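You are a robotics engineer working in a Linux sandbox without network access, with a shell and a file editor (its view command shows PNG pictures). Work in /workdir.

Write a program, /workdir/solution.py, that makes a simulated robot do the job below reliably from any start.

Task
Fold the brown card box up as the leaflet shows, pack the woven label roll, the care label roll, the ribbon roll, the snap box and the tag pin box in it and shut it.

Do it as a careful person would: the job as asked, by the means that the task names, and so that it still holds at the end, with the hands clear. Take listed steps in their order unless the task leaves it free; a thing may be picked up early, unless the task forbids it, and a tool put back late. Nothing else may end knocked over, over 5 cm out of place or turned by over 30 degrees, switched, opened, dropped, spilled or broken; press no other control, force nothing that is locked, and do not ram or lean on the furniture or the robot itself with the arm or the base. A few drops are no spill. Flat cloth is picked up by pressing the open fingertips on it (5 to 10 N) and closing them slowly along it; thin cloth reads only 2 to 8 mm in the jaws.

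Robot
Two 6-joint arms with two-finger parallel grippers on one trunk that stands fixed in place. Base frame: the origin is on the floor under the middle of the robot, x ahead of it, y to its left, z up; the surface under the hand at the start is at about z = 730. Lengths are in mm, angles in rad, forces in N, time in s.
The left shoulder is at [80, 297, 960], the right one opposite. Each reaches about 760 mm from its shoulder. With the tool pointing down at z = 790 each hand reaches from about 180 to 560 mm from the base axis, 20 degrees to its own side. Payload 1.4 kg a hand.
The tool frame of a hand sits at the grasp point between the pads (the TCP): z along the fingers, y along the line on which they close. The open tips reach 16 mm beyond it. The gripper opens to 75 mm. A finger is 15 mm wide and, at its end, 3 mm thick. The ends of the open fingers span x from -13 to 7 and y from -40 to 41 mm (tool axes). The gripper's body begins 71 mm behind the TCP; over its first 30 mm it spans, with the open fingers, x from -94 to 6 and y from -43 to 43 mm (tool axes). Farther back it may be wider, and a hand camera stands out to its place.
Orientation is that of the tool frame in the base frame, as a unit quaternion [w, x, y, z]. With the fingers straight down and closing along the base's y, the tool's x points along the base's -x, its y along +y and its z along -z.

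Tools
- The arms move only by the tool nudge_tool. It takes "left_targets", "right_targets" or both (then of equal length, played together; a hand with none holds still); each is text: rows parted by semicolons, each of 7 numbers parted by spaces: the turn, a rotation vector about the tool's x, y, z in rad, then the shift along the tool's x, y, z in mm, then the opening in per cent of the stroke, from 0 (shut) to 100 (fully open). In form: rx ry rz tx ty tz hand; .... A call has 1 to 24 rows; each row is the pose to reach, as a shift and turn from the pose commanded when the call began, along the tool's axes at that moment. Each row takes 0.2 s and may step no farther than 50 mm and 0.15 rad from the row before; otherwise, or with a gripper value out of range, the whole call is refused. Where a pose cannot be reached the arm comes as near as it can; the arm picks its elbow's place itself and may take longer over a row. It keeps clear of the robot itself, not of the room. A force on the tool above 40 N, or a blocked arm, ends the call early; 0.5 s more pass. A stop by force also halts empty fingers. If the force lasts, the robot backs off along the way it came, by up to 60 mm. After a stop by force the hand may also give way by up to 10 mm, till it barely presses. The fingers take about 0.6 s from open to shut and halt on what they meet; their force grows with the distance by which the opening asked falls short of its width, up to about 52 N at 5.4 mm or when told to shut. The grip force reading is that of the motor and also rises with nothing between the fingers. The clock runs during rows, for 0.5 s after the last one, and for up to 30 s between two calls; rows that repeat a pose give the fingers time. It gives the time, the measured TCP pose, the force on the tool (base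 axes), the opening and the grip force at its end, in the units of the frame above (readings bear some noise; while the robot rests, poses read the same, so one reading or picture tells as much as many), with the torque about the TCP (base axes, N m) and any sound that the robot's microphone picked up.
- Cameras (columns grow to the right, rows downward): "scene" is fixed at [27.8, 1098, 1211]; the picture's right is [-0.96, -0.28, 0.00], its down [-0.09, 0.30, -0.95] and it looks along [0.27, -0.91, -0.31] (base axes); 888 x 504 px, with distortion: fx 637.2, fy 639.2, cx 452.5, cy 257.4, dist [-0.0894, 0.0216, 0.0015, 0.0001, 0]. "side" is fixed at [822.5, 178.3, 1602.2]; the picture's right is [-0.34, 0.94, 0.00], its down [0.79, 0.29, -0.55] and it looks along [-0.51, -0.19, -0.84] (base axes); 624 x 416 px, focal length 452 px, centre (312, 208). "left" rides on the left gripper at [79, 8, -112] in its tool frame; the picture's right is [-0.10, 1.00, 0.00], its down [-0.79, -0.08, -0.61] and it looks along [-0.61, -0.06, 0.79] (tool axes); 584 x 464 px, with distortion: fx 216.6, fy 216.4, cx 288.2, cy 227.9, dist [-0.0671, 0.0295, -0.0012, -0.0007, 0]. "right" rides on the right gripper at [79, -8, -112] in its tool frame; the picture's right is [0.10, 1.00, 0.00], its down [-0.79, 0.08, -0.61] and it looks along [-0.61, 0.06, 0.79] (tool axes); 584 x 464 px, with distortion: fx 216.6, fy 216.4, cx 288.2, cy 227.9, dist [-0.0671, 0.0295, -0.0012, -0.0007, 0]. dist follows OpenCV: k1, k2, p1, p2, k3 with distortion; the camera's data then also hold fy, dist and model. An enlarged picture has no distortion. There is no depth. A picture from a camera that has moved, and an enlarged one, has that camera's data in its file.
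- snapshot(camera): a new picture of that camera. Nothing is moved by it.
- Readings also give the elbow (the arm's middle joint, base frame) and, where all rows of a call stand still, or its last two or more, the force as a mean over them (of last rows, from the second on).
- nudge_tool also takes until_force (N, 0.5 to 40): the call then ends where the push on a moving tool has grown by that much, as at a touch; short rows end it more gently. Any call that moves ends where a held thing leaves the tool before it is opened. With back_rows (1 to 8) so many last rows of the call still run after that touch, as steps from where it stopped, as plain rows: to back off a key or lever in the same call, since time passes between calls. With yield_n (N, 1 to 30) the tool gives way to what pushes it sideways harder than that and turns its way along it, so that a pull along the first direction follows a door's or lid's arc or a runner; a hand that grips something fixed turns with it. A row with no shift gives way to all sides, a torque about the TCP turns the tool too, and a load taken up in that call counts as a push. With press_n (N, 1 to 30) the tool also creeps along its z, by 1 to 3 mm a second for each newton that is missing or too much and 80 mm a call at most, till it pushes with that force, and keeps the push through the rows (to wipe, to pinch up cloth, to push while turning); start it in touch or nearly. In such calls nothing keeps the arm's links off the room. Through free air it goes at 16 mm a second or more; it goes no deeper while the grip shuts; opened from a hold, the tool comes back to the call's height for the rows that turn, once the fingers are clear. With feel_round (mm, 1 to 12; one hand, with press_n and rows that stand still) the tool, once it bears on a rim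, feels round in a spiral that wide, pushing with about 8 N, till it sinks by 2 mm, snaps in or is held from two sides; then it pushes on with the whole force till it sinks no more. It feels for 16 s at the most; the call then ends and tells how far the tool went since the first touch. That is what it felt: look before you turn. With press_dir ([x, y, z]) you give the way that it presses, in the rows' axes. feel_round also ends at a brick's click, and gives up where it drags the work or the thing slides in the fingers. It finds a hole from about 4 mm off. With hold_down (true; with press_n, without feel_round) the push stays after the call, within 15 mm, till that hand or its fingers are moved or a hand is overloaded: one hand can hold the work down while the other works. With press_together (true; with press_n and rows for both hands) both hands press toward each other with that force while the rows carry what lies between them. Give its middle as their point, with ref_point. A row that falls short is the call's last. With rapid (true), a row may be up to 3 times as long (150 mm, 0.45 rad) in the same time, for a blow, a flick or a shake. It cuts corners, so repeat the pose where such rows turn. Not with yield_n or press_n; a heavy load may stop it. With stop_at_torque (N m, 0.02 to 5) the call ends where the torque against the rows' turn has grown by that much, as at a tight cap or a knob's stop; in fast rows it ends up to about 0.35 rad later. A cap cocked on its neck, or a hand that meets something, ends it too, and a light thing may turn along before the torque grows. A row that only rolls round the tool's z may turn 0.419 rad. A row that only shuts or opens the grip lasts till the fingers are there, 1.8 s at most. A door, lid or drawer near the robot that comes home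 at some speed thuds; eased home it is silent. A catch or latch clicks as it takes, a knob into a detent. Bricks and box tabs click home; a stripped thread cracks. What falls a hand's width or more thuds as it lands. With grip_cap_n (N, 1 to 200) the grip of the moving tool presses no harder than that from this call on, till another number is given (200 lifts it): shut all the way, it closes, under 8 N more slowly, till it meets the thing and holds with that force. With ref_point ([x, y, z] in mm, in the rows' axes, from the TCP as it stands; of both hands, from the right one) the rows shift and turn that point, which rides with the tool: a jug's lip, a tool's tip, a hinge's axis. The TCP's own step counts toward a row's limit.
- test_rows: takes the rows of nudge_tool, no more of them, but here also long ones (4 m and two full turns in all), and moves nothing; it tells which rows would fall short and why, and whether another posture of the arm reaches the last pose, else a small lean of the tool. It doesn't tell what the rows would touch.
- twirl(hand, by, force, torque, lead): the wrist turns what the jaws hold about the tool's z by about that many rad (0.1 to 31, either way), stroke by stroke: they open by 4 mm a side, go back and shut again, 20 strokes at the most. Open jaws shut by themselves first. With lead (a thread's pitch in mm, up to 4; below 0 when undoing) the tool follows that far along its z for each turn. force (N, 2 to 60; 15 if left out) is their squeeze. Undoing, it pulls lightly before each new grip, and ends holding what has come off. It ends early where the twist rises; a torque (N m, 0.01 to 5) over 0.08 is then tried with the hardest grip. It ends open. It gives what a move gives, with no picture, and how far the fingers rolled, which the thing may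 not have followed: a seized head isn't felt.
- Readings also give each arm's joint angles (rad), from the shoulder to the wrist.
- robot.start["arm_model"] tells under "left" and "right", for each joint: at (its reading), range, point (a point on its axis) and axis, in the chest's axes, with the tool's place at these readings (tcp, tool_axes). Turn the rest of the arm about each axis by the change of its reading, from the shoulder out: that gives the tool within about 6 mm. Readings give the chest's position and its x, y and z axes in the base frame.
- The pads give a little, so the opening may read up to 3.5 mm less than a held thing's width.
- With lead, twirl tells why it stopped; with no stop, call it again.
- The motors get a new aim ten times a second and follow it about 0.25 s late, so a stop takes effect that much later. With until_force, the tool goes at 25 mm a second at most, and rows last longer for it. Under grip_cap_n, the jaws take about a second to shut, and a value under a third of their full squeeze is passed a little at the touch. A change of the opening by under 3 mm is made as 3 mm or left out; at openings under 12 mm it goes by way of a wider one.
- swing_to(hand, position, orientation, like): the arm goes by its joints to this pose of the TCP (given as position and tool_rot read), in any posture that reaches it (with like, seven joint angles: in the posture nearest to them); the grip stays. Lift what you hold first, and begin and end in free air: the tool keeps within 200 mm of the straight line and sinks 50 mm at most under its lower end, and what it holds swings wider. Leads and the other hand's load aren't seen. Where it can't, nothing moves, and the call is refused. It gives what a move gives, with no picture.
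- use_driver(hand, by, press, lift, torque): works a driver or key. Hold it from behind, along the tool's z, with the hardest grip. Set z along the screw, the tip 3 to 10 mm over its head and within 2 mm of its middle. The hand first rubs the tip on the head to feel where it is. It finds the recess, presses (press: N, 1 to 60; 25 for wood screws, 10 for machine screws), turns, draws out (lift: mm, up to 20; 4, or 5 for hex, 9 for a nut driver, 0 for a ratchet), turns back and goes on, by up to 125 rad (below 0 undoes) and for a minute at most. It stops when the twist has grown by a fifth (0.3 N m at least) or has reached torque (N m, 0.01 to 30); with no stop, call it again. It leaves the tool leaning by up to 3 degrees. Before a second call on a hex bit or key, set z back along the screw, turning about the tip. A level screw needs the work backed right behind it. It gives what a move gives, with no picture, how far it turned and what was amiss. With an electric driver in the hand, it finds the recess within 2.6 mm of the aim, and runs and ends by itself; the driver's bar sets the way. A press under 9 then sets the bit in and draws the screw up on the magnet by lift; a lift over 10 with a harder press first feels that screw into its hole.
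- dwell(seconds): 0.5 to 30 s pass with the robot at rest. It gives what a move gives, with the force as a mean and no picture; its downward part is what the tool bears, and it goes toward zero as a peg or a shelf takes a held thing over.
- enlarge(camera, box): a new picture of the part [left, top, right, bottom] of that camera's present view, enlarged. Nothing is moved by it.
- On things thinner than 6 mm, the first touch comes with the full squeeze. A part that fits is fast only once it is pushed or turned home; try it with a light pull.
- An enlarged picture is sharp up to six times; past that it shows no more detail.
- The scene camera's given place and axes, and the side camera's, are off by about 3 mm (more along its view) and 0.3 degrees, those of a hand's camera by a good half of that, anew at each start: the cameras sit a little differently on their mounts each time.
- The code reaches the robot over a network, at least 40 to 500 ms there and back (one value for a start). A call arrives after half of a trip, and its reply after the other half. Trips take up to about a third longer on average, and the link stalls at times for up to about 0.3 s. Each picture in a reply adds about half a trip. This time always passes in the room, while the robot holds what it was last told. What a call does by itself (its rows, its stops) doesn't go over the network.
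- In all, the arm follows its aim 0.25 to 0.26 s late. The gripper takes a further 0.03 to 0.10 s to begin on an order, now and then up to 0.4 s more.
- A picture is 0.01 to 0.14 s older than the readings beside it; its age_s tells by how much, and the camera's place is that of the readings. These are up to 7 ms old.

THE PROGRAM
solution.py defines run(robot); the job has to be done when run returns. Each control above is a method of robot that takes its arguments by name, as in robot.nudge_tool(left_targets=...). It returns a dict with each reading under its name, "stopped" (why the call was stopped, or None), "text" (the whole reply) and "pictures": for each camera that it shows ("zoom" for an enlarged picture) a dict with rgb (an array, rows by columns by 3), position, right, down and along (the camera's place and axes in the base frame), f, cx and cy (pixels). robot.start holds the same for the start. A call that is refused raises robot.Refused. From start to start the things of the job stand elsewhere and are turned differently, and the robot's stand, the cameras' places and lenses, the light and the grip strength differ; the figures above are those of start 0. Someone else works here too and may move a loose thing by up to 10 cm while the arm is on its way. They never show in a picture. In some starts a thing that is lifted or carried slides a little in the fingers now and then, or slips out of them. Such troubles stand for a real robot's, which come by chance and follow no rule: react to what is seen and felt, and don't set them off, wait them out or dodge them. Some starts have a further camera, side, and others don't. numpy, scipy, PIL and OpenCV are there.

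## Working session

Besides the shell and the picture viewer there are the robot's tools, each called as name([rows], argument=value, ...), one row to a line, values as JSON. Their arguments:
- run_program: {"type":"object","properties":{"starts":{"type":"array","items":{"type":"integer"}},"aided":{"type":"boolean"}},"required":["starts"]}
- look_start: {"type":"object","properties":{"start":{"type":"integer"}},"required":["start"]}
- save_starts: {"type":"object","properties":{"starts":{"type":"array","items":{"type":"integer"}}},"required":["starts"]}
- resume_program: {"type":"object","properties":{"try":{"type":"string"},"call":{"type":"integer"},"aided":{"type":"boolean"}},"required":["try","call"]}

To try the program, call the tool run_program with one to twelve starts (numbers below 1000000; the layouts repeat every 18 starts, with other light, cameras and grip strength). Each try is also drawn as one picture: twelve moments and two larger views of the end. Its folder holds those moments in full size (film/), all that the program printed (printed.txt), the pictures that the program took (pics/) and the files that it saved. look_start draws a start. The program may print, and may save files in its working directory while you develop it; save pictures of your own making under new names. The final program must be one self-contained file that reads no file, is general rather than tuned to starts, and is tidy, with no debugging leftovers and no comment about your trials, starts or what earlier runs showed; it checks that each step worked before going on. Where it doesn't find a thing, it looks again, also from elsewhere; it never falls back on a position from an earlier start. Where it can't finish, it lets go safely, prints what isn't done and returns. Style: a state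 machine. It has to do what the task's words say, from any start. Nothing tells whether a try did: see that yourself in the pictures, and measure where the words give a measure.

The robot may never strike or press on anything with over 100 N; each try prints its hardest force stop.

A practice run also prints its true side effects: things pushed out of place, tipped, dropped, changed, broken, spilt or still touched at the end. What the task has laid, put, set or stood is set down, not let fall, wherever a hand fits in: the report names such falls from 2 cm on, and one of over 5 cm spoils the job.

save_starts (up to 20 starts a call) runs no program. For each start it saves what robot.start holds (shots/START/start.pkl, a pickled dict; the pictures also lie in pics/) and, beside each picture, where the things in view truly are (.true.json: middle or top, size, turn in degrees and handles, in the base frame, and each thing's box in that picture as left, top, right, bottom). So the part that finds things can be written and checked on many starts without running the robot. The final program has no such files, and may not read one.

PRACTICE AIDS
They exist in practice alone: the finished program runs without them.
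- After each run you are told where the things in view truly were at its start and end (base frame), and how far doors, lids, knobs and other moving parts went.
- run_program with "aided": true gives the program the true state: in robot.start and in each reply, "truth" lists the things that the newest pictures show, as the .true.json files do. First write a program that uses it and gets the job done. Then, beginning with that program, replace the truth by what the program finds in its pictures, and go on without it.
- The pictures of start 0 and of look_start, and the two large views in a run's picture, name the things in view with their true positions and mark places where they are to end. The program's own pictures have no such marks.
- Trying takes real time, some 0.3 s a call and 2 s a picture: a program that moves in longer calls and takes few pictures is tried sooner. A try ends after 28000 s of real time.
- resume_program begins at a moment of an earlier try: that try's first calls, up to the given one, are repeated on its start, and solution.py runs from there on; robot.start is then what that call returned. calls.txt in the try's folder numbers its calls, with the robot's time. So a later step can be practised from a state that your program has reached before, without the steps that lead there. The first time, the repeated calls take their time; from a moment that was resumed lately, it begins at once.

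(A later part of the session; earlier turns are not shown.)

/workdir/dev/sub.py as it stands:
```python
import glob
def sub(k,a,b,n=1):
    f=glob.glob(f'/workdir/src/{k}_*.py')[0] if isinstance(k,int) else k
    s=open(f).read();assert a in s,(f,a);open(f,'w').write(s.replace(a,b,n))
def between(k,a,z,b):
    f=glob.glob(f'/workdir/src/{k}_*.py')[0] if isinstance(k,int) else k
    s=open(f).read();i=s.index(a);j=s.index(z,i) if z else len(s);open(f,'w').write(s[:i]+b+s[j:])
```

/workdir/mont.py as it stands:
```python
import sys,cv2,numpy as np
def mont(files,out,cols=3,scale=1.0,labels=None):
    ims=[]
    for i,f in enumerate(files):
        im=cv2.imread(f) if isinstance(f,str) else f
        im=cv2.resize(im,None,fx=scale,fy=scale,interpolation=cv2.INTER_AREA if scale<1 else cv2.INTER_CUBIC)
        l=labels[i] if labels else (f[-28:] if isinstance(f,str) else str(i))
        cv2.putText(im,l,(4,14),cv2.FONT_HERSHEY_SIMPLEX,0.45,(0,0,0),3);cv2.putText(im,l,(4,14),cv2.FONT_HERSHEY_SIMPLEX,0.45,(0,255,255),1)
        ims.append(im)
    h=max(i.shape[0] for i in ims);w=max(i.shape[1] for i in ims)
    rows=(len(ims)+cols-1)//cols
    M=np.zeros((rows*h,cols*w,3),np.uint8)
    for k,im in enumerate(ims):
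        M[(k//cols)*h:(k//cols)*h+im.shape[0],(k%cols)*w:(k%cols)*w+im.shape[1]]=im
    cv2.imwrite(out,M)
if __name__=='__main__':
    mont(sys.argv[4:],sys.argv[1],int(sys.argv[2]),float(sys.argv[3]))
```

```bash
cd /workdir; cat src/7_packing.py src/8_job.py
```

```text
"§ Moving the items"
SURE=0.8
PLAY=11
AMPLE=14
CLEAR=38
CARRY_HEIGHTS=(35,62,90,130,180)
GRASP_LEANS=(-15,0,8,16,24,31,37,42,47)
class Hold(namedtuple('Hold','name hand lean turn')):
    """How a hand holds an item: the fingers lean by so many degrees, in a plane turned from the item's x."""
    def span(self): return ITEMS[self.name].size[int(abs(np.cos(self.turn))>0.7)]
    def bearing(self,point): return np.arctan2(point[1]+MIRROR[self.hand]*300,point[0]-60)
    def roll(self,place): return wrap(yaw_of(place)+self.turn-self.bearing(place[:3,3]))
    def step(self,point,yaw,width):
        """The jaws round the item when the middle of its underside is at point."""
        c,s=cos_sin(self.lean);ahead=rot_z(yaw)[:,0];along=s*ahead-c*UP
        tip=point+4*s*ahead+(7+3*abs(s))*UP
        return Step(tool(tip,along,-ahead),width)
    def at(self,place,width): return self.step(place[:3,3],yaw_of(place)+self.turn,width)
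def finger_gap(step,points):
    """How far the two wedge-shaped fingers stay from some points."""
    x,y,z=apply(inverse(step.pose),points).T;depth=16-z;y=np.abs(y)-step.width/2
    faces=[-depth,depth-71,x-7,(-x-6-0.85*depth)/1.31,-y,y-np.interp(depth,[0,26,66],[3,6,22])]
    return np.max(faces,0).min(initial=99)
def hold_slack(cell,hold,place,obstacles):
    """The slack with which a hand can pick an item up at a place, or set it down there."""
    if abs(hold.roll(place))>1.9: return -99
    step=hold.at(place,hold.span()+PLAY);slack=cell.rate(hold.hand,[step,step.up(70)],obstacles)[0]
    return min(slack,2*finger_gap(step,obstacles)-4,AMPLE)
def hold_value(cell,hold,place,slack):
    awkward=abs(hold.lean)/8+abs(hold.roll(place))
    return slack+2*min(slack-3,0)-awkward-cell.variety*cell.random.random()
def spot_items(cell,picture,names,middle,half):
    """Look for items round a point, on the table and in the box. Returns the sure finds as (score, place)."""
    camera=cell.belief.camera(picture);finds={}
    for name in names:
        score,place=find_item(name,picture,camera,middle,half,TABLE)
        if score>=SURE and cell.is_over_floor(place):
            score,place=find_item(name,picture,camera,place[:3,3],(15,15),TABLE+2*HALF_CARD)
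        if score>=SURE: finds[name]=(score,place)
    return finds
def search(cell,names):
    """Look over the table from one place after another until the items are found. Returns those missing."""
    best={};names=list(names)
    for name in names: cell.forget(name)
    for x,sideways,lean in((490,125,0.45),(480,340,0.45),(400,125,0),(380,340,0),(520,220,0.7)):
        height=max(TABLE+165,cell.obstacles()[:,2].max(initial=0)+50)
        goals={hand:cell.viewpoint(hand,[x,-MIRROR[hand]*sideways,height],lean) for hand in HANDS}
        for picture in cell.pictures_from(goals):
            eye=cell.belief.camera(picture)[:3,3]
            for name,(score,place) in spot_items(cell,picture,names,eye+[110+160*lean,0,0],(230,260)).items():
                value=min(score,1.3)-np.linalg.norm(place[:3,3]-eye)/500
                if value>best.get(name,(-np.inf,))[0]: best[name]=(value,place)
        if len(best)==len(names) and(sideways>300 or min(value for value,_ in best.values())>0.5): break
    for name,(_,place) in best.items(): cell.note(name,place)
    return[name for name in names if name not in best]
def slot_places(cell,hold):
    """The free slots with the ways to lie in them, as (place, cost). The awkward near slot goes first."""
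    item=ITEMS[hold.name];taken=[local[:2,3] for name,local in cell.packed.items() if name!=hold.name]
    room=cdist(item.slots,taken+[(0,999)]).min(1);box=cell.belief.box()
    slots=[slot for slot,gap in zip(item.slots,room) if gap>=min(47,room.max())]
    turns=np.radians(np.arange(0,360,15 if item.is_round else 180))
    return[(box@frame(rot_z(turn),[*slot,HALF_CARD]),slot[0]*box[0,0]/12) for slot,turn in product(slots,turns)]
def spare_places(cell,name,origin,zone,later):
    """Free places on the table outside a zone, as (place, cost). They should be handy among later obstacles."""
    x,y=np.meshgrid(np.arange(cell.far_bound-42,max(300,cell.near_edge+60),-12),np.arange(cell.right_bound+65,cell.left_bound-50,12))
    spots=np.c_[x.ravel(),y.ravel()];others=[place[:2,3] for place in cell.items.values()]
    room=np.minimum(cdist(spots,zone).min(1)-CLEAR-4,cdist(spots,others+[(0,0)]).min(1)-70)
    reach=np.hypot(spots[:,0]-60,np.abs(spots[:,1])-300)
    costs=np.maximum(0,20-room)/4+np.maximum(0,reach-540)/8+np.linalg.norm(spots-origin,axis=1)/80;chosen=[]
    for i in np.argsort(costs):
        if room[i]>0 and reach[i]<660 and all(np.linalg.norm(spots[i]-spots[j])>45 for j in chosen): chosen.append(i)
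    is_round=ITEMS[name].is_round;places=[]
    holds=[Hold(name,hand,lean,np.radians(turn)) for hand,lean,turn in product(HANDS,(0,16,24),range(0,360,30) if is_round else(90,270))]
    for i in chosen[:22]:
        for yaw in range(0,360,30):
            place=frame(rot_z(np.radians(yaw)),[*spots[i],TABLE])
            if yaw==0 or not is_round: ease=max(hold_slack(cell,hold,place,later) for hold in holds)
            places.append((place,costs[i]+np.clip(8-ease,0,14)))
    return places
def best_place(cell,hold,spare):
    """The best place for a held item, in a slot or else among some spare places, as (slack, value, place)."""
    obstacles=cell.obstacles(skip=[hold.name]);best=(-99,-np.inf,None)
    for place,cost in sorted(slot_places(cell,hold) if spare is None else spare,key=lambda entry:entry[1]):
        if AMPLE-cost<best[1]: break
        slack=hold_slack(cell,hold,place,obstacles);value=hold_value(cell,hold,place,slack)-cost
        if slack>-15 and value>best[1]: best=(slack,value,place)
    return best
def plan_hold(cell,name,spare=None):
    """The best hold for taking an item to a slot, or to a spare place. Returns it with its slack."""
    place=cell.places()[name];obstacles=cell.obstacles(skip=[name]);best=(-np.inf,None,-99);picks={}
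    for hand,lean,turn in product(HANDS,GRASP_LEANS,np.arange(0,360,15 if ITEMS[name].is_round else 90)):
        hold=Hold(name,hand,lean,np.radians(turn));slack=hold_slack(cell,hold,place,obstacles)
        value=hold_value(cell,hold,place,slack);kind=(hand,lean,hold.span())
        if slack>-15 and value>picks.get(kind,(-np.inf,))[0]: picks[kind]=(value,hold,slack)
    for value,hold,slack in picks.values():
        slack_there,value_there,_=best_place(cell,hold,spare)
        if value+value_there>best[0]: best=(value+value_there,hold,min(slack,slack_there))
    return best[1:]
def is_held(cell,hold): return -7<cell.opening(hold.hand)-hold.span()<4
def creep(cell,hand,step,**options):
    """Go to a step in free air and make up for the arm's lag. Returns the shift that this took."""
    cell.move(hand,[step],hold=1,**options)
    shift=frame(p=np.clip(0.8*(step.pose[:3,3]-cell.pose(hand)[:3,3]),-8,8))
    cell.move(hand,[step._replace(pose=shift@step.pose)],hold=1,**options)
    return shift
def pick_up(cell,hold):
    """Look at an item from close by, take it, and check that it is in the jaws."""
    name,hand=hold.name,hold.hand;planned=place=cell.places()[name]
    obstacles=cell.obstacles(skip=[name])
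    width=next((w for w in(OPEN,hold.span()+20) if finger_gap(hold.at(place,w),obstacles)>6),hold.span()+PLAY)
    cell.travel({hand:hold.at(place,width).up(90),OTHER[hand]:None})
    for height in(90,50):
        cell.move(hand,[hold.at(place,width).up(height)],hold=1);picture=cell.snapshot(hand)
        finds=spot_items(cell,picture,[name],place[:3,3],(30,30)) or spot_items(cell,picture,[name],place[:3,3],(130,130))
        if not finds and height<90: break
        if not finds: cell.forget(name);raise Moved(f'the {name} is not where it was')
        place=finds[name][1];turned=wrap(2*(yaw_of(place)-yaw_of(planned)))/2*(not ITEMS[name].is_round)
        place=frame(rot_z(yaw_of(planned)+turned),place[:3,3]);cell.note(name,place)
        if apart(place,planned)[0]>16 or abs(turned)>0.2: raise Moved(f'the {name} has moved')
    step=hold.at(place,width);step=step._replace(pose=creep(cell,hand,step.up(26))@step.pose)
    cell.move(hand,[step],50,hold=1)
    if cell.pose(hand)[2,3]>hold.at(place,width).pose[2,3]+8: raise Trouble(f'the fingers did not get round the {name}')
    cell.move(hand,[step._replace(width=0)],hold=6,grip_cap_n=14)
    if not is_held(cell,hold): raise Trouble(f'the {name} was missed')
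    cell.hold=hold;cell.forget(name)
    return place
def carry_way(cell,hold,start,end):
    """Steps from one place to above another, each as low as the things on the way allow."""
    obstacles=cell.obstacles();tall=obstacles[obstacles[:,2]>TABLE+55];detours=[[]];m=MIRROR[hold.hand]
    if len(tall):
        passes=sorted((tall[:,1].min()-25,tall[:,1].max()+35),key=lambda y:abs(y-start[1,3]))
        detours+=[[(tall[:,0].max()+66,y) for y in ys] for ys in(passes,passes[1:])]
    def at(point,roll,lean,height):
        return hold._replace(lean=lean).step(np.r_[point,TABLE+height],hold.bearing(point)+roll,0)
    def value_of(step):
        step=step._replace(width=hold.span())
        return min(0,cell.rate(hold.hand,[step],obstacles)[0]-6,finger_gap(step,obstacles)-8)-(step.pose[2,3]-TABLE)/20
    def lowest(point,roll,lean):
        least=obstacles[np.linalg.norm(obstacles[:,:2]-point,axis=1)<ITEMS[hold.name].size[0]/2+26,2].max(initial=0)-TABLE+12+abs(lean-hold.lean)/4
        heights=[height for height in CARRY_HEIGHTS if height>=least] or[least]
        return max(heights,key=lambda height:value_of(at(point,roll,lean,height)))
    best=(-np.inf,None)
    for(more_roll,lean),detour in product(((0,hold.lean),(0,28),(0.45*m,28),(0.8*m,28)),detours):
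        corners=np.array([start[:2,3],*detour,end[:2,3]])
        legs=[np.linspace(a,b,int(np.linalg.norm(b-a)/22)+2)[1:] for a,b in zip(corners,corners[1:])]
        points=np.vstack([corners[:1],*legs]);midway=np.minimum(1,2.2*np.sin(np.linspace(0,np.pi,len(points))))
        rolls=np.linspace(hold.roll(start),hold.roll(end),len(points))+midway*more_roll
        stations=list(zip(points,rolls,hold.lean+midway*(lean-hold.lean)))
        index=np.arange(len(stations))
        heights=([lowest(*station) for station in stations]-25*np.abs(index[:,None]-index)).max(1)
        steps=[at(*station,height) for station,height in zip(stations,heights)]
        values=[value_of(step) for step in steps];value=min(values)+sum(values)/16
        if value>best[0]: best=(value,steps)
        if min(values)>-4.8: break
    return best[1]
def set_down(cell,start,spare):
    """Carry the held item to a slot, or to a spare place, and let go once it stands."""
    hold=cell.hold;hand=hold.hand;place=best_place(cell,hold,spare)[2]
    if place is None: raise Trouble(f'there is no place for the {hold.name}')
    way=carry_way(cell,hold,start,place)
    cell.move(hand,way[:1],60,carrying=True);cell.move(hand,way[1:],130,0.7,carrying=True)
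    if spare is None:
        before=cell.belief.box();cell.look(hand);place=cell.belief.box()@inverse(before)@place
    if not is_held(cell,hold): raise Trouble(f'the {hold.name} has slipped out')
    step=hold.at(place,0);above=62 if spare is None else 25
    step=step._replace(pose=creep(cell,hand,step.up(above),carrying=True)@step.pose)
    cell.move(hand,[step.up(10)],60,carrying=True)
    cell.move(hand,[step.adding(-1.5*UP)],30,hold=1,carrying=True)
    if cell.pose(hand)[2,3]>hold.at(place,0).pose[2,3]+13: raise Trouble(f'the {hold.name} met something on its way down')
    opened=step._replace(width=hold.span()+PLAY);cell.hold=None;cell.note(hold.name,place)
    cell.move(hand,[step]+[opened]*4+[opened.up(25),opened.up(80)],60)
def fits(name,local):
    """Whether an item at this place in the box's frame leaves room for the lid's wings and flap."""
    x,y,_=apply(local,item_outline(name)).T
    return np.abs(x).max()<89 and y.min()>-54 and y.max()<65
"§ The job"
class GiveUp(Exception):
    """A step has failed too often."""
WINDOWS={**dict.fromkeys(SIDES,(83,125)),**dict.fromkeys(EARS[:2],(65,110)),**dict.fromkeys(EARS[2:],(86,125)),**dict.fromkeys(WINGS,(87,125)),'flap':(42,150)}
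class Job:
    """The state machine. Each state makes one move, checks its outcome and names the state to go on with."""
    def __init__(self,robot):
        self.cell=Cell(robot);self.belief=self.cell.belief
        self.tries=Counter();self.prised=set();self.in_doubt=();self.state=self.survey
    def run(self):
        shaken=False
        while self.state:
            try:
                if shaken: self.recover()
                shaken=False;self.state=self.state()
            except Trouble as trouble:
                print(f'{self.state.__name__}: {trouble}');shaken=True
                self.attempt('get past '+self.state.__name__,16)
    def attempt(self,what,limit):
        """Count a try at something. Later tries choose more freely among the ways to do it."""
        self.cell.variety=min(12,5*self.tries[what]);self.tries[what]+=1
        if self.tries[what]>limit: raise GiveUp(f'could not {what}')
    def recover(self):
        self.cell.withdraw()
        if self.state!=self.survey and not self.cell.hold: self.check_creases()
    def work_on(self,*creases):
        """Mark creases as unknown until they have been measured again."""
        self.in_doubt=creases
    def check_creases(self):
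        self.cell.observe(*self.in_doubt);self.in_doubt=()
    def is_set(self,name): return WINDOWS[name][0]<=self.belief.angle(name)<=WINDOWS[name][1]
    def nearest_first(self,names): return sorted(names,key=lambda name:self.belief.crease(name)[0,3])
    def work_pose(self,near=False):
        """Where both hands can work on the box; for its near panels there must be table beside them."""
        cell=self.cell;x=max(380,cell.near_edge+(150 if near else 70))
        if np.cos(self.belief.part('box')[2])<0: return np.array([x,25,np.radians(184)])
        return np.array([x,min(-25,cell.left_bound-290),np.radians(-4)])
    def position(self,near=False):
        goal=self.work_pose(near)
        for _ in range(5):
            miss=self.belief.part('box')-goal
            if abs(miss[0])<13 and abs(miss[1])<22 and abs(wrap(miss[2]))<0.1: return
            if self.make_room([goal],CLEAR-12): continue
            slide_box(self.cell,goal);self.cell.observe()
    def zone(self,goals):
        """Points on the table that the box covers on its way to some poses."""
        start=self.belief.part('box');points=fold_points(panel_frames(self.belief.angles()),FACE_PANEL,FACE_POINT)[::2]
        changes=[np.r_[goal[:2]-start[:2],wrap(goal[2]-start[2])] for goal in goals]
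        poses=[start+t*change for change in changes for t in np.linspace(0,1,6)]
        return np.vstack([apply(box_frame(pose),points)[:,:2] for pose in poses or[start]])
    def in_the_way(self,goals,margin):
        zone=self.zone(goals);gaps={name:cdist([place[:2,3]],zone).min() for name,place in self.cell.items.items()}
        return sorted((name for name in gaps if gaps[name]<margin),key=lambda name:-self.cell.items[name][0,3])
    def make_room(self,goals,margin):
        """Move one item that is in the way to a free spot. Returns whether there was any."""
        names=self.in_the_way(goals,margin)
        if names: self.attempt(f'move the {names[0]} aside',7);self.set_aside(names[0],self.zone(goals))
        return bool(names)
    def spare_places(self,name,origin,zone):
        folded={**dict.fromkeys(CREASES,90),'back':46,'lid':0,'flap':65}
        later=apply(box_frame(self.work_pose())@inverse(self.belief.box()),self.belief.standing(folded))
        return spare_places(self.cell,name,origin[:2,3],zone,np.r_[later,self.cell.obstacles(skip=[name,*NAMES])])
    def set_aside(self,name,zone):
        spare=self.spare_places(name,self.cell.items[name],zone);hold,_=plan_hold(self.cell,name,spare)
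        if hold is None: raise Trouble(f'no way to move the {name} was found')
        set_down(self.cell,pick_up(self.cell,hold),spare)
    def tend_items(self):
        """Set down an item that a trouble has left in a hand, and look for those that are lost."""
        cell=self.cell
        if cell.hold and is_held(cell,cell.hold):
            hold=cell.hold;start=cell.aim(hold.hand)@inverse(hold.at(frame(),0).pose)
            fits_in=self.state==self.pack and best_place(cell,hold,None)[0]>-3 and self.tries['get past pack']%3
            set_down(cell,start,None if fits_in else self.spare_places(hold.name,start,self.zone([self.work_pose()])))
        cell.hold=None;lost=[name for name in ITEMS if name not in cell.places()]
        if lost and(missing:=search(cell,lost)): raise Trouble(f'the {missing[0]} was not found')
    def survey(self):
        """Find the blank and the items, and learn the arms' errors from views of the blank."""
        cell,belief=self.cell,self.belief;self.attempt('find the box and the items',4)
        pictures=[cell.snapshot(camera) for camera in('scene',*HANDS)]
        belief.expect('box',belief.locate(pictures)[0],[25,25,0.1])
        for picture in pictures: belief.fit([picture],(30,20,13,8,5,4,3))
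        cell.observe();cell.calibrate();blank=apply(belief.box(),RIM_POINT)
        self.tend_items();items=np.array([place[:2,3] for place in cell.items.values()])
        cell.near_edge=blank[:,0].min()+25;cell.far_bound=max(items[:,0].max()+45,630)
        cell.right_bound=min(items[:,1].min(),-360)-70;cell.left_bound=max(items[:,1].max()+60,blank[:,1].max()+20,230)
        return self.clear
    def clear(self):
        """Move items that lie where the blank is to be folded."""
        self.tend_items()
        return self.clear if self.make_room([self.work_pose(True),self.work_pose()],CLEAR) else self.sides
    def raise_leaf(self,name,final,near):
        self.attempt(f'fold the {name}',10);self.tend_items();self.position(near);self.work_on(name)
        if self.belief.angle(name)<20 and name not in self.prised:
            if prise(self.cell,name): self.prised.add(name);self.in_doubt=();return
        else:
            self.prised.discard(name);bend(self.cell,name,final)
        self.check_creases()
    def sides(self):
        for name,near in zip(self.nearest_first(SIDES),(True,False)):
            if not self.is_set(name): self.raise_leaf(name,170,near);return self.sides
        return self.ears
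    def ears(self):
        """Turn the four ears in, and leave the sides upright."""
        for name in EARS:
            if not self.is_set(name) and self.tries[f'fold the {name}']<4:
                self.attempt(f'fold the {name}',4);self.position();self.work_on(name,PANELS[name].parent)
                fold_ear(self.cell,name,140 if 'front' in name else 160);self.check_creases()
                return self.ears
        for name in SIDES:
            if not 85<self.belief.angle(name)<96 and self.tries[f'right the {name}']<3:
                self.attempt(f'right the {name}',3);self.work_on(name);set_panel(self.cell,name,95,90);self.check_creases()
                return self.ears
        return self.front
    def front(self):
        """Raise the front wall, and roll it over the ears until its tabs click."""
        cell=self.cell;self.attempt('lock the front wall',5);self.position();self.work_on(*FRONT_WALL)
        if self.belief.angle('front')<20: lift_front(cell,False);lift_front(cell,True)
        elif roll_front(cell): self.work_on();self.check_creases();return self.cover
        self.check_creases()
        return self.front
    def cover(self):
        """Crease the lid's wings and its flap."""
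        for name,final,near in zip((*self.nearest_first(WINGS),'flap'),(170,170,95),(True,False,False)):
            if not self.is_set(name): self.raise_leaf(name,final,near);return self.cover
        return self.back
    def back(self):
        angle=self.belief.angle('back')
        if angle>38: return self.pack
        self.attempt('raise the back wall',7);self.position();self.work_on('back','lid')
        if angle<15: lift_back(self.cell)
        else: Lid(self.cell).raise_back()
        self.check_creases()
        return self.back
    def pack(self):
        """Put the next item in its slot, by way of a nearer spot if need be, and look into the box."""
        cell=self.cell;self.tend_items()
        name=next((name for name in ITEMS if name not in cell.packed or not fits(name,cell.packed[name])),None)
        if name is None: return self.shut
        self.attempt(f'pack the {name}',9);hold,slack=plan_hold(cell,name)
        if slack<2 and name in cell.items and self.tries[f'pack the {name}']%3: self.set_aside(name,self.zone([]));return self.pack
        if hold is None: raise Trouble(f'no way to pack the {name} was found')
        set_down(cell,pick_up(cell,hold),None);self.check_contents()
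        return self.pack
    def check_contents(self):
        cell=self.cell;names=list(cell.packed);pictures=cell.observe()
        finds=[spot_items(cell,picture,names,self.belief.box()[:3,3],(110,110)) for picture in pictures]
        for name in names:
            cell.forget(name);seen=[found[name] for found in finds if name in found]
            if seen: cell.note(name,max(seen,key=lambda find:find[0])[1])
    def shut(self):
        self.attempt('shut the lid',5);self.work_on('back','lid','flap');Lid(self.cell).shut()
        return self.check
    def check(self):
        """Let the card settle with the hands off, and see that the lid has stayed down."""
        self.cell.travel(dict.fromkeys(HANDS));self.cell.call('dwell',seconds=5);self.work_on('back','lid');self.check_creases()
        if self.belief.angle('back')+self.belief.angle('lid')<174: return self.shut
        self.cell.travel(dict.fromkeys(HANDS))
        return None
    def abandon(self,reason):
        """Let go safely and tell what is left to do."""
        with suppress(Trouble): self.cell.withdraw()
        with suppress(Trouble):
            if self.cell.hold: self.tend_items()
        with suppress(Trouble): self.cell.travel(dict.fromkeys(HANDS))
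        unpacked=', '.join(name for name in ITEMS if name not in self.cell.packed) or 'nothing'
        print(f'Not done: {reason} (state {self.state.__name__}). The box is not shut. Still to pack: {unpacked}.')
def run(robot):
    job=Job(robot)
    try: job.run()
    except GiveUp as reason: job.abandon(reason)
    else: print('The box is folded, packed and shut.')
```

```bash
cd /workdir; cat dev/hooks.py dev/tail.py build.py dev/log.sh e.sh
```

```text
# logging hooks shared by the dry run and by dev builds (exec'd in the program's namespace)
import time as _time
np.set_printoptions(precision=1,suppress=True,linewidth=200)
def short(v):
    if isinstance(v,(float,np.floating)): return '%.3g'%v
    if isinstance(v,np.ndarray): return '['+' '.join('%.0f'%x for x in v[:3,3])+' z %.1f %.1f]'%tuple(v[:2,2]) if v.shape==(4,4) else 'R' if v.shape==(3,3) else str(v)
    if isinstance(v,(tuple,list)): return '('+','.join(map(short,v[:5]))+')'
    return str(v)
LINE=[]
def note(*a): LINE.append(' '.join(map(short,a)))
def flush():
    if LINE: print(' '.join(LINE));LINE.clear()
def logged(name):
    f=globals()[name]
    def g(cell,*a,**k):
        flush();note('>',name,*[x for x in a if not isinstance(x,list)][:2]);r=f(cell,*a,**k)
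        if isinstance(r,(bool,np.bool_,list)): note('=',r)
        return r
    globals()[name]=g
for _n in'slide_box prise bend fold_ear set_panel lift_front roll_front lift_back pick_up set_down search'.split(): logged(_n)
def around(owner,name,after=None,before=None,static=False):
    f=globals()[name] if owner is None else getattr(owner,name)
    def g(*a,**k):
        if before: before(*a)
        r=f(*a,**k)
        if after: after(r,*a)
        return r
    if owner is None: globals()[name]=g
    else: setattr(owner,name,staticmethod(g) if static else g)
SLACKS=[]
def _opt(o): SLACKS.append(o.slack);note(o.hand[0].upper(),'s%.0f'%o.slack,o.choice)
around(Cell,'best',lambda r,*a:_opt(r),static=True)
around(Cell,'team',lambda r,*a:(_opt(r[0]),_opt(r[1]),SLACKS.append(r[2]-20),note('gap%.0f'%r[2])),static=True)
around(None,'plan_hold',lambda r,*a:(flush(),note('hold',a[1],'spot' if len(a)>2 else 'slot',r[0] and r[0][1:],'s%.0f'%r[1])))
around(None,'carry_way',lambda r,c,h,*a:note('way n%d zmax%.0f s%.0f'%(len(r),max(s.pose[2,3] for s in r)-753,c.rate(h.hand,r,c.obstacles())[0]),'to',a[1]))
around(Lid,'take_up',before=lambda s,sh:(flush(),note('> lid',sh)))
around(Cell,'withdraw',before=lambda s:(flush(),note('> withdraw')))
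_travel=Cell.travel;_gap=Cell.route_gap
def travel(s,goals):
    G=[];s.route_gap=lambda *a:(G.append(_gap(s,*a)),G[-1])[1]
    try: _travel(s,goals)
    finally: del s.route_gap
    if max(G)<6: note('ROUTE%.0f'%max(G))
Cell.travel=travel
exec(open('/workdir/dev/hooks.py').read())
import pickle,functools,traceback
TRUE={'front wall':'front','wall top':'top','inner wall':'inner','back wall':'back','right lid wing':'right wing','left lid wing':'left wing','lid flap':'flap'}
AB=lambda n:''.join(w[0] for w in n.split()) if ' ' in n else n
TRUTH={};COUNT=[0];SHARES=[]
class Stop(BaseException): pass
_call=Rig.call
def call(s,name,**a):
    COUNT[0]+=1;r=_call(s,name,**a)
    if r.get('stopped'): note('STOP@%d'%COUNT[0],str(r['stopped'])[:40])
    if 'heard' in r['text']: note('@%d'%COUNT[0],*re.findall('heard:.*',r['text']))
    if 'short by' in r['text']: note('SHORT@%d'%COUNT[0],max(map(float,re.findall(r'short by ([\d.]+) mm',r['text'])),default=0))
    if name=='snapshot':
        for t in r.get('truth') or[]:
            n=t['name']
            if n=='brown card box': TRUTH['box']=(COUNT[0],np.r_[t['centre'][:2],np.radians(t['yaw'])])
            elif 'now' in t and n.startswith('brown'): TRUTH[TRUE.get(n[15:],n[15:])]=(COUNT[0],t['now'])
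            elif n in ITEMS: TRUTH[n]=(COUNT[0],np.r_[t['centre'],t['yaw'],t['tilt']])
    return r
Rig.call=call
def fresh(): return{k:v for k,(n,v) in TRUTH.items() if n>=COUNT[0]-1}
_picture=Belief.picture
def picture(s,camera,shot):
    p=_picture(s,camera,shot);p.shot=shot;return p
Belief.picture=picture
around(Belief,'fit',lambda r,*a:SHARES.append(r))
def boxerr(b):
    t=fresh().get('box')
    return None if t is None else np.r_[b.part('box')[:2]-t[:2],np.degrees(wrap(b.part('box')[2]-t[2]))]
def dump(kind,s,pictures,**k):
    b=s.belief;shots=[(p.camera,{**p.shot,'rgb':cv2.imencode('.png',np.ascontiguousarray(p.shot['rgb']))[1]}) for p in pictures]
    return dict(kind=kind,mean=b.mean.copy(),cov=b.cov.copy(),mount=b.mount,shots=shots,truth=fresh(),places=s.places(),**k)
_settle=Cell.settle_on;INSIDE=[0]
def settle_on(s,pictures,*a):
    if INSIDE[0]: return _settle(s,pictures,*a)
    d=dump('look',s,pictures);SHARES.clear();r=_settle(s,pictures,*a);e=boxerr(s.belief)
    if not r or len(SHARES)>1 or e is not None and np.abs(e).max()>6: note('LOOK@%d'%COUNT[0],r,tuple(SHARES),e);pickle.dump(d,open('l%04d.pkl'%COUNT[0],'wb'))
    return r
Cell.settle_on=settle_on
_measure=Cell.measure;SHOWN={}
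def measure(s,pictures,creases):
    b=s.belief;d=dump('measure',s,pictures,creases=creases);pickle.dump(d,open('m%04d.pkl'%COUNT[0],'wb'));t=fresh();SHARES.clear()
    if 'truth' in OPT:
        for k in CREASES:
            if k in t: b.expect(k,t[k],1.5)
    INSIDE[0]=1
    try: r=_measure(s,pictures,creases)
    finally: INSIDE[0]=0
    flush();e=boxerr(b);A=b.angles()
    note('  @%d'%COUNT[0],'' if r else 'FAIL','%.2f'%SHARES[-1],'%.0f,%.0f,%.0f'%(*b.part('box')[:2],np.degrees(b.part('box')[2])),'' if e is None or np.abs(e).max()<5 else e)
    for k in CREASES:
        if k in creases or k in t and abs(t[k]-A[k])>5 or abs(t.get(k,A[k])-SHOWN.get(k,0))>4: note(AB(k)+'=%.0f'%A[k]+('/%.0f'%t[k] if k in t else ''));SHOWN[k]=t.get(k,A[k])
    return r
Cell.measure=measure
_spot=spot_items
def spot_items(cell,p,names,middle,half):
    r=_spot(cell,p,names,middle,half);t=fresh();bad=False
    for n in names:
        if n in r and n in t:
            e=r[n][1][:2,3]-t[n][:2];dy=0 if ITEMS[n].is_round else np.degrees(wrap(2*(yaw_of(r[n][1])-np.radians(t[n][3]))))/2
            if np.abs(e).max()>8 or abs(dy)>7: note('ITEM@%d'%COUNT[0],AB(n),r[n][0],e,dy)
        elif n not in r and half[0]<200: note('MISS@%d'%COUNT[0],AB(n))
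    pickle.dump(dump('items',cell,[p],names=names,middle=middle,half=half),open('i%04d.pkl'%COUNT[0],'wb'))
    return r
Cell.note=(lambda f:lambda s,n,p:(f(s,n,p),n in s.packed and np.abs(s.packed[n][:2,3]-SHOWN.get(n,999)).max()>3 and(note(AB(n),s.packed[n][:2,3].round()),SHOWN.update({n:s.packed[n][:2,3]}))))(Cell.note)
KEYS='commanded heading adrift near_edge far_bound right_bound left_bound items packed variety'.split()
def save(j,name):
    c=j.cell;d={k:getattr(c,k) for k in KEYS};r={k:v for k,v in c.reply.items() if k.startswith(HANDS) or k=='t'}
    d.update(wanted={h:tuple(w) for h,w in c.wanted.items()},hold=c.hold and tuple(c.hold),reply=r,mean=c.belief.mean,cov=c.belief.cov,mount=c.belief.mount,tries=dict(j.tries),prised=j.prised,in_doubt=j.in_doubt,state=name,count=COUNT[0])
    pickle.dump(d,open('s%04d.pkl'%COUNT[0],'wb'))
def state(name):
    f=getattr(Job,name)
    @functools.wraps(f)
    def g(j):
        flush();save(j,name);note('[%d]'%COUNT[0])
        if name==OPT.get('until') or COUNT[0]>int(OPT.get('calls',1500)): raise Stop
        try: return f(j)
        finally: flush()
    setattr(Job,name,g)
for _n in'survey clear sides ears front cover back pack shut check'.split(): state(_n)
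if 'extra' in OPT: exec(open('/workdir/dev/'+OPT['extra']).read())
def run(robot):
    d=pickle.load(open(OPT['resume'],'rb')) if 'resume' in OPT else None
    if d:
        class Proxy:
            start=pickle.load(open('/workdir/shots/0/start.pkl','rb'))
            def __getattr__(s,k): return getattr(robot,k)
        j=Job(Proxy());c=j.cell;b=c.belief
        for k in KEYS+['reply']: setattr(c,k,d[k])
        c.wanted={h:Row(*w) for h,w in d['wanted'].items()};c.hold=d['hold'] and Hold(*d['hold']);b.mean,b.cov,b.mount=d['mean'],d['cov'],d['mount']
        j.tries=Counter(d['tries']);j.prised=d['prised'];j.in_doubt=d['in_doubt'];j.state=getattr(j,d['state']);COUNT[0]=d['count'];SHOWN.update(b.angles())
    else: j=Job(robot)
    try: j.run();flush();print('DONE',COUNT[0],j.cell.reply.get('t'))
    except GiveUp as e: flush();j.abandon(e)
    except Stop: flush();print('stopped at',COUNT[0])
    except Exception: flush();print(''.join(traceback.format_exc().splitlines(True)[-10:]))
    print(' '*2500)
if 'trace' in OPT:
    WATCH=OPT['trace'].split(',');_play=Rig.play
    def play(s,paths,*a,**k):
        _play(s,paths,*a,**k);low=[h for h in paths if s.pose(h)[2,3]<TABLE+int(OPT.get('low',85))]
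        if not low: return
        flush();Bi=inverse(s.belief.box());n=COUNT[0];s.call('snapshot',camera=OPT.get('cam',low[0]));t=fresh()
        f=lambda v:','.join('%.0f'%x for x in v)
        print('   %d'%n,*['%s=%.0f'%(w,v) for w in WATCH for k,v in t.items() if AB(k)==w],*['| %s %s want %s w%.0f F%s'%(h[0],f(apply(Bi,tip_of(s.pose(h)))),f(apply(Bi,tip_of(s.aim(h)))),s.opening(h),f(Bi[:3,:3]@s.wanted[h].wrench[:3])) for h in low[:int(OPT.get('hands',1))]])
    Rig.play=play
"""python3 build.py [dev key=value ...]: join src/*.py into solution.py (tidy; with dev, hooks are appended)."""
import ast,glob,re,sys,io,tokenize,textwrap
W=110
class Fix(ast._Unparser):
    def visit_BinOp(s,n):
        if isinstance(n.op,ast.Pow) and isinstance(n.right,ast.Constant):
            with s.require_parens(ast._Precedence.POWER,n):
                s.set_precedence(ast._Precedence.POWER.next(),n.left);s.traverse(n.left);s.write('**');s.traverse(n.right)
        else: super().visit_BinOp(n)
    def visit_Return(s,n):
        s.fill('return')
        if n.value:
            s.write(' ')
            if isinstance(n.value,ast.Tuple) and len(n.value.elts)>1: s.items_view(s.traverse,n.value.elts)
            else: s.traverse(n.value)
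    def visit_Assign(s,n):
        if isinstance(n.value,ast.Tuple) and isinstance(n.targets[0],ast.Tuple):
            s.fill();s.items_view(s.traverse,n.targets[0].elts);s.write(' = ');s.items_view(s.traverse,n.value.elts)
        else: super().visit_Assign(n)
    def visit_Call(s,n):
        if len(n.args)==1 and not n.keywords and isinstance(n.args[0],ast.GeneratorExp):
            s.set_precedence(ast._Precedence.ATOM,n.func);s.traverse(n.func);s.traverse(n.args[0])
        else: super().visit_Call(n)
def toks(t):
    d=0;out=[]
    try:
        for k in tokenize.generate_tokens(io.StringIO(t).readline):
            if k.type==tokenize.OP and k.string in ')]}': d-=1
            out.append((k,d))
            if k.type==tokenize.OP and k.string in '([{': d+=1
    except tokenize.TokenError: pass
    return out
def pieces(t):
    T=toks(t);top=[k for k,d in T if d==0]
    if any(k.string=='for' for k in top):
        f=[k.start[1] for k in top if k.string=='for'][0];c=[k.start[1] for k in top if k.string in('for','if') and k.start[1]>=f];kind='for'
    elif any(k.string==',' and k.type==tokenize.OP for k in top): c=[k.end[1] for k in top if k.string==',' and k.type==tokenize.OP];kind=','
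    else:
        kind='op';c=[]
        for ops in(('if','else'),('or',),('and',),('+','-'),('&','|'),('*','@','/')):
            c=[k.start[1] for k in top if k.string in ops and t[k.start[1]-1:k.start[1]]==' ' and t[k.end[1]:k.end[1]+1]==' ']
            if c: break
    return [t[a:b].strip() for a,b in zip([0]+c,c+[len(t)]) if t[a:b].strip()],kind
def inner(t,ind):
    if len(ind+t)<=W: return [ind+t]
    P,kind=pieces(t)
    if len(P)==1: return wrapline(t,ind,True)
    if kind==',' and max(map(len,P))<24: 
        out=[ind+P[0]]
        for p in P[1:]:
            if len(out[-1])+1+len(p)<=W: out[-1]+=' '+p
            else: out.append(ind+p)
        return out
    if kind==',' and not P[-1].endswith(',') and not P[-1].startswith('*'): P[-1]+=','
    return [l for p in P for l in([ind+p] if len(ind+p)<=W else inner(p,ind) if len(pieces(p.rstrip(','))[0])>1 and kind!=',' else wrapline(p,ind,True))]
def wrapline(t,ind,nested=False):
    if len(ind+t)<=W: return [ind+t]
    T=toks(t);pairs=[];a=None
    for k,d in T:
        if d==0 and k.type==tokenize.OP and k.string in '([{': a=k.end[1]
        if d==0 and k.type==tokenize.OP and k.string in ')]}': pairs.append((a,k.start[1]))
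    good=[p for p in pairs if len(ind)+p[0]<=W and len(ind)+len(t)-p[1]<=W and p[1]-p[0]>len(t)*.45]
    m=None if nested else re.match(r'(return |(?:el)?if |while |[\w.,\[\] ]+? [-+*&|]?= )(.*?)(:?)$',t)
    if not good and m: return [ind+m[1]+'(']+inner(m[2],ind+'    ')+[ind+')'+m[3]]
    good=good or [p for p in pairs if p[1]>p[0]]
    if not good: return [ind+t]
    a,b=max(good,key=lambda p:p[1]-p[0]);return [ind+t[:a]]+inner(t[a:b],ind+'    ')+[ind+t[b:]]
def tidy(src):
    out=[];doc=False;prev=''
    for line in Fix().visit(ast.parse(src)).split('\n'):
        t=line.strip();ind=line[:len(line)-len(line.lstrip())];q=t.count('"""')
        if doc or q: out.append(line);doc^=q==1;prev=t if not doc else prev;continue
        if not t: continue
        m=re.match(r'''['"]([§#]) (.*)['"]$''',t);head=t.startswith(('def ','class ','@'))
        top=[l for l in out if l and not l.startswith((' ',')',']','}','#'))]
        last=out[-1] if out else ''
        if m and m[1]=='§': out+=['','','# '+'-'*(W-2),'# '+m[2],'# '+'-'*(W-2)];continue
        if last.startswith('# -'): out+=['','']if head else ['']
        elif last.strip().startswith(('@','#')): pass
        elif not ind and(head or top and top[-1].startswith(('def ','class '))): out+=['','']
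        elif head and not last.endswith(':'): out.append('')
        elif head and last.strip().startswith('class'): pass
        elif ind and closed(out,ind): out.append('')
        elif not ind and(m or t.startswith('import ') and(last.endswith('"""') or t=='import cv2') or last.startswith('from scipy') and not t.startswith('from')): out.append('')
        out+=[ind+'# '+l for l in textwrap.wrap(m[2],W-2-len(ind))] if m else wrapline(t,ind)
    return '\n'.join(out)+'\n'
def closed(out,ind):
    """a nested def has just ended"""
    if len(out[-1])-len(out[-1].lstrip())<=len(ind) and not out[-1].strip().startswith((')',']','}')): return False
    for l in out[::-1]:
        if l.strip() and len(l)-len(l.lstrip())<=len(ind) and not l.strip().startswith((')',']','}')): return l.startswith(ind+'def ')
def source(): return ''.join(open(f).read() for f in sorted(glob.glob('/workdir/src/*.py')))
if __name__=='__main__':
    src=source();t=tidy(src)
    strip=lambda s:re.sub(r"Expr\(value=Constant\(value=['\"][§#] .*?['\"]\)\), ",'',ast.dump(ast.parse(s)))
    assert strip(src)==strip(t),'format changed the code'
    open('/workdir/dev/prog.py','w').write(t)
    if 'dev' in sys.argv: t+='\nOPT=%r\n'%dict(a.split('=',1) for a in sys.argv[2:])+open('/workdir/dev/tail.py').read()
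    if len(sys.argv)>1: open('/workdir/solution.py','w').write(t)
    print(t.count('\n'),'lines; long:',[i+1 for i,l in enumerate(tidy(src).split('\n')) if len(l)>W])
#!/bin/bash
# log.sh [width] [n newest runs]
for d in $(ls -d /workdir/runs/* | tail -${2:-1}); do echo "## $(basename $d)"; sed -E "s/'//g; s/ +/ /g; s/\[ /[/g; s/\.([] ])/\1/g; s/ z -?[0-9.]+ -?[0-9.]+\]/]/g" $d/printed.txt | awk '/^\[[0-9]+\] ?$/{p=$0;next}{if(NF)print p $0;p=""}' | cut -c1-${1:-170}; done
#!/bin/bash
# edit src with python on stdin (sub/between available), then rebuild
cd /workdir; python3 -c "exec(open('dev/sub.py').read());import sys;exec(sys.stdin.read())" && python3 build.py "$@"
```

```bash
cd /workdir; awk '/^def bend/,/^def [a-z]+\(/{if(n++&&/^def /)exit;print}' dev/ops2.py | cut -c1-260; grep -n "def bend" dev/ops2.py; sed -n "$(grep -n 'def bend' dev/ops2.py | head -1 | cut -d: -f1),+42p" dev/ops2.py | cut -c1-240
```

```text
def bend(g,name,hands=HANDS,spots=None,edge=250):
57:def bend(g,name,hands=HANDS,spots=None,edge=250):
351:def bend2(g,name,final,hands=HANDS,edge=250):
425:def bend2(g,name,final,hands=HANDS,edge=250):
def bend(g,name,hands=HANDS,spots=None,edge=250):
    B=g.B;H=hinge(g,name);L,length,_,final=CREASE[name];lift=2*length/L;r=L-9;side='side' in name;a0=max(10,B.ang()[name])
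    def spot(c,x,z,f=0,fz=0):
        s,lat,sx=c;return inframe(H,[x,s,z+6*abs(lat)],[-.12,lat,-1],[-1,0,0],75,-sx),app(H,[x,s,z]),H[:3,:3]@[-f,0,fz],100
    push=lambda *a:loaded(*spot(*a))
    def arc(c,a):
        m=lift*(1 if a0<25 else np.clip((a-a0+5)/(a0*.67+10),.1,1));n=m*np.interp(a,[135,150],[1.05,3.2 if side else 1.3]);a=np.radians(a);co,si=np.cos(a),np.sin(a)
        if a<np.pi/2: return spot(c,L*co+1.5*si,min(L*si-8,r),m*(1.15-.2*si),.36*m*co)
        return spot(c,r*co+1.5*si,r*si-1.5*co,n*si*(.9 if a<2.3 else .6),n*co)
    x0=L*np.cos(np.radians(a0))+9;z0=max(0,min(r-4,L*np.sin(np.radians(a0))-12))
    A=B.ang();A[name]=final;A.update({'ear'+e+name[-1]:-76 for e in'FB' if side})
    obst=standing(B,skip=[n for n in NAMES if NAMES.index(n) in MOVES[name]]);late=standing(B,A,skip=[name]);work=[]
    for h in hands:
        work+=ranked(B,h,[(80*c[1]**2+abs(c[0])/20,[key(push(c,x0,z0,lift),75),key(loaded(*arc(c,100)),75),key(loaded(*arc(c,final)),75),(push(c,10,85)[0],75)],c) for c in product(stations(name,H,B),(-.3,-.15,0,.15,.3),(1,-1)) if rate(B,h,[
    work.sort(key=lambda o:-o[0])
    if spots is None: spots=[app(inv(B.box())@H,[-x,y,0])[:2] for x in(95,135) for y in(-48,48)] if name!='flap' else [(x,y) for x in(-55,0,55) for y in (130,160)]
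    spots=[p for p in spots if app(B.box(),[*p,0])[0]>edge+15]
    sc,w,o,gap=pair(work,holders(g,spots,obst,[OTHER[h] for h in hands],H[:3,0]*lift*.5));h,c,k,Th=w[2],w[3],o[2],o[3]
    print('bend',name,h,c,'score %.0f %.0f gap %.0f'%(w[4],o[4],gap),app(inv(B.box()),tip(Th)).round(),Th[:3,2].round(2))
    approach(g,h,push(c,x0,z0)[0],100,k,Th,up=60);look(g,[h]);H=hinge(g,name)
    g.play({h:g.line(h,[push(c,x0,z0+8),push(c,x0,z0,0,-float(z0==0))],speed=70),k:g.line(k,hold(g,k,Th),speed=80)},hold=1)
    way=[push(c,x0-9,z0,lift*1.1)]*int(a0<40)+[loaded(*arc(c,a)) for a in np.arange(min(70,a0+5),76,5)]
    g.play({h:g.line(h,way,speed=30),k:g.line(k,[hold(g,k,Th,H[:3,0]*lift*.5)[-1]])});show(g,h,'pushed')
    e,ex=follow(g,h,[[arc(c,a) for a in(83,92,100)]],tol=99);ex=ex*.5;ex-=H[:3,0]*max(0,ex@H[:3,0])
    def over(a):
        T,p,f,gr=arc(c,a);hz=lift*np.interp(a,[100,135,150,final],[.95,.85,.7,.3]);v=np.interp(a,[100,125,138,148,final],[.1*lift,.5*lift,lift,13 if side else 1.3*lift,21 if side else 2*lift])
        return loaded(T,p,ex-hz*H[:3,0]-v*UP,gr)
    g.move(h,[over(a) for a in np.arange(105,136,5)],speed=30);show(g,h,'135')
    g.move(h,[over(a) for a in np.linspace(139,final,6)],speed=30,hold=5)
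    show(g,h,'held')
    g.move(h,[push(c,-r*.6,r),push(c,0,L+8),push(c,10,L+14),push(c,10,85)],speed=80);g.move(k,unhold(g,k))
    B.setang(name,.6*(final-12),6)
def fold(g,name,want,edge=250):
    for i in range(3):
        a=sense(g,name).get(name,0)
        if a>want: return True
        if a<4 and not prise(g,name): continue
        if a<4: sense(g,'prised')
        bend(g,name,edge=edge)
    return sense(g,name).get(name,0)>want
def bring(g,goal,edge=250):
    goal=np.r_[goal[:2],np.radians(goal[2])]
    for i in range(4):
```

```bash
cd /workdir; dev/log.sh 200 1 | tail -40
```

```text
## 063_start4
[111]> bend left side 170 L s10 (25,-0.3,-1) R s22 ([355 -27 749],3.3) gap34
 113 ls=4 lfe=0 | l -110,-29,62 want -113,-26,66 w75 F0,0,0
 115 ls=4 lfe=0 | l -110,-29,62 want -113,-26,66 w75 F0,0,0
 118 ls=4 lfe=0 | l -109,-28,8 want -113,-26,6 w74 F0,0,-1
 120 ls=16 lfe=0 | l -99,-24,19 want -99,-26,19 w75 F6,-0,1
 122 ls=30 lfe=0 | l -95,-25,28 want -92,-26,29 w75 F5,-0,1
 124 ls=48 lfe=0 | l -87,-25,39 want -83,-26,36 w75 F6,0,1
 126 ls=64 lfe=0 | l -77,-25,46 want -73,-26,40 w75 F5,0,1
 128 ls=100 lfe=0 | l -53,-24,42 want -62,-26,40 w75 F6,0,-1
 130 ls=135 lfe=-1 | l -35,-25,33 want -42,-26,35 w75 F3,0,-5
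 132 ls=135 lfe=-2 | l -36,-24,31 want -32,-26,27 w75 F1,-0,-6
 134 ls=135 lfe=-2 | l -36,-25,30 want -32,-26,27 w75 F1,-0,-6
 136 ls=136 lfe=-3 | l -36,-25,29 want -32,-26,27 w75 F1,0,-7
 138 ls=136 lfe=-4 | l -35,-24,29 want -32,-26,27 w75 F1,-0,-7
 140 ls=137 lfe=-4 | l -35,-24,29 want -32,-26,27 w75 F2,0,-8
SHORT@142 5
 142 ls=142 lfe=-16 | l -29,-26,24 want -27,-26,16 w75 F6,0,-23
 144 ls=83 lfe=-6 | r 41,53,-3 want 34,50,1 w0 F0,0,-22
 @153 1.00 395,25,180 ls=83/83 lfe=-6/-6 lbe=-6/-6
[153]stopped at 153
```

```bash
cd /workdir; ls runs/063_start4/pics | tr '\n' ' '; ls runs/063_start4/film | tr '\n' ' '; sed -n '140,143p' runs/063_start4/calls.txt | cut -c1-300
```

```text
141_left.json 141_left.png 143_left.json 143_left.png 144_left.json 144_left.png 146_left.json 146_left.png 148_left.json 148_left.png 150_left.json 150_left.png 153_left.json 153_left.png 155_left.json 155_left.png 157_left.json 157_left.png 159_left.json 159_left.png 161_left.json 161_left.png 163_left.json 163_left.png 166_left.json 166_left.png 168_left.json 168_left.png 170_left.json 170_left.png 172_left.json 172_left.png 174_right.json 174_right.png 182_left.json 182_left.png 183_right.json 183_right.png 00_0s.png 01_18s.png 02_31s.png 03_49s.png 04_68s.png 05_88s.png 06_100s.png 07_120s.png 08_145s.png 09_175s.png 10_198s.png 11_233s.png 140 212.7 s nudge_tool
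141 213.0 s snapshot
142 214.5 s nudge_tool
143 214.8 s snapshot
```

```bash
cd /workdir; python3 mont.py v/m.png 2 0.9 runs/063_start4/pics/170_left.png runs/063_start4/pics/172_left.png
```

```text
(no output)
```

View /workdir/v/m.png

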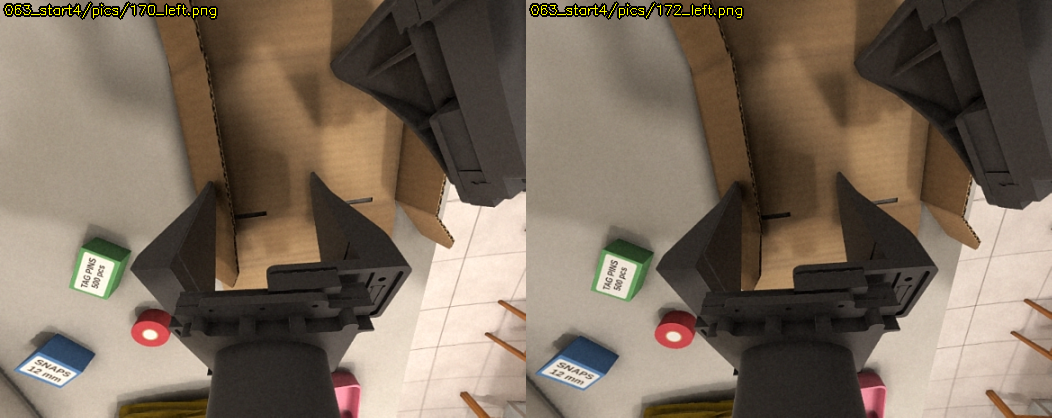

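```bash
cd /workdir; grep -n -E "prise|bend" runs/062_start0/printed.txt | head -4 | cut -c1-220; grep -n -A1 -E "^\[1(0|1)" runs/062_start0/printed.txt | head -0; ls runs/062_start0/s*.pkl | tr '\n' ' '; ls runs/062_start0/pics/*.png | sed 's/.*\///' | tr '\n' ' ' | cut -c1-900
```

```text
22:> prise right side L s5 (0,-0.15,-1) LOOK@107 True (1.04) [ 6.3 -3.3 -0.3] = True
24:> bend right side 170 R s10 (25,-0.15,1) L s25 ([445 82 747 z -0.2 -0.4],4) gap35 LOOK@116 True (0.993) [ 6.8 -2.1 -0.5]
27:> prise left side L s25 (25,-0.15,1) = True
29:> bend left side 170 L s25 (25,-0.3,1) R s20 ([343 -67 749 z -0.2 0.2],15.3) gap32 LOOK@140 True (0.732) [ 6.1 -3.   0.1]
runs/062_start0/s0000.pkl runs/062_start0/s0033.pkl runs/062_start0/s0049.pkl runs/062_start0/s0065.pkl runs/062_start0/s0081.pkl runs/062_start0/s0113.pkl runs/062_start0/s0128.pkl runs/062_start0/s0137.pkl runs/062_start0/s0154.pkl runs/062_start0/s0168.pkl runs/062_start0/s0184.pkl runs/062_start0/s0198.pkl runs/062_start0/s0212.pkl runs/062_start0/s0239.pkl runs/062_start0/s0252.pkl runs/062_start0/s0265.pkl runs/062_start0/s0275.pkl runs/062_start0/s0285.pkl runs/062_start0/s0295.pkl runs/062_start0/s0305.pkl runs/062_start0/s0318.pkl runs/062_start0/s0333.pkl runs/062_start0/s0347.pkl runs/062_start0/s0356.pkl runs/062_start0/s0366.pkl runs/062_start0/s0380.pkl runs/062_start0/s0389.pkl runs/062_start0/s0404.pkl runs/062_start0/s0413.pkl runs/062_start0/s0423.pkl runs/062_start0/s0433.pkl runs/062_start0/s0443.pkl runs/062_start0/s0467.pkl runs/062_start0/s0493.pkl runs/062_start0/s0519.pkl runs/062_start0/s0545.pkl runs/062_start0/s0571.pkl 000_left.png 000_right.png 000_scene.png 000_side.png 001_scene.png 002_left.png 003_right.png 007_left.png 008_right.png 011_left.png 015_left.png 019_left.png 023_right.png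 026_right.png 030_right.png 034_left.png 035_right.png 039_left.png 040_right.png 044_left.png 046_left.png 064_left.png 067_left.png 085_left.png 087_left.png 105_left.png 106_right.png 113_left.png 114_right.png 118_left.png 119_right.png 127_left.png 128_right.png 132_left.png 142_right.png 156_left.png 157_right.png 160_left.png 171_left.png 186_left.png 187_right.png 190_left.png 202_left.png 203_right.png 206_left.png 220_left.png 221_right.png 224_left.png 235_left.png 236_right.png 240_left.png 251_left.png 252_right.png 255_left.png 256_right.png 264_left.png 266_right.png 269_left.png 280_left.png 281_right.png 284_left.png 294_left.png 295_right.png 298_left.png 308_left.png 309_right.png 312_left.png 319
```

```bash
cd /workdir; python3 mont.py v/m.png 2 0.9 runs/062_start0/pics/132_left.png runs/062_start0/pics/142_right.png; sed -n '104,117p' runs/062_start0/calls.txt | tr '\n' ';'
```

```text
104 164.3 s snapshot;105 168.4 s nudge_tool;106 169.4 s nudge_tool;107 169.7 s snapshot;108 171.6 s nudge_tool;109 173.2 s nudge_tool;110 174.8 s nudge_tool;111 176.6 s nudge_tool;112 178.8 s nudge_tool;113 181.2 s nudge_tool;114 187.2 s nudge_tool;115 188.2 s nudge_tool;116 188.5 s snapshot;117 191.8 s nudge_tool;
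```

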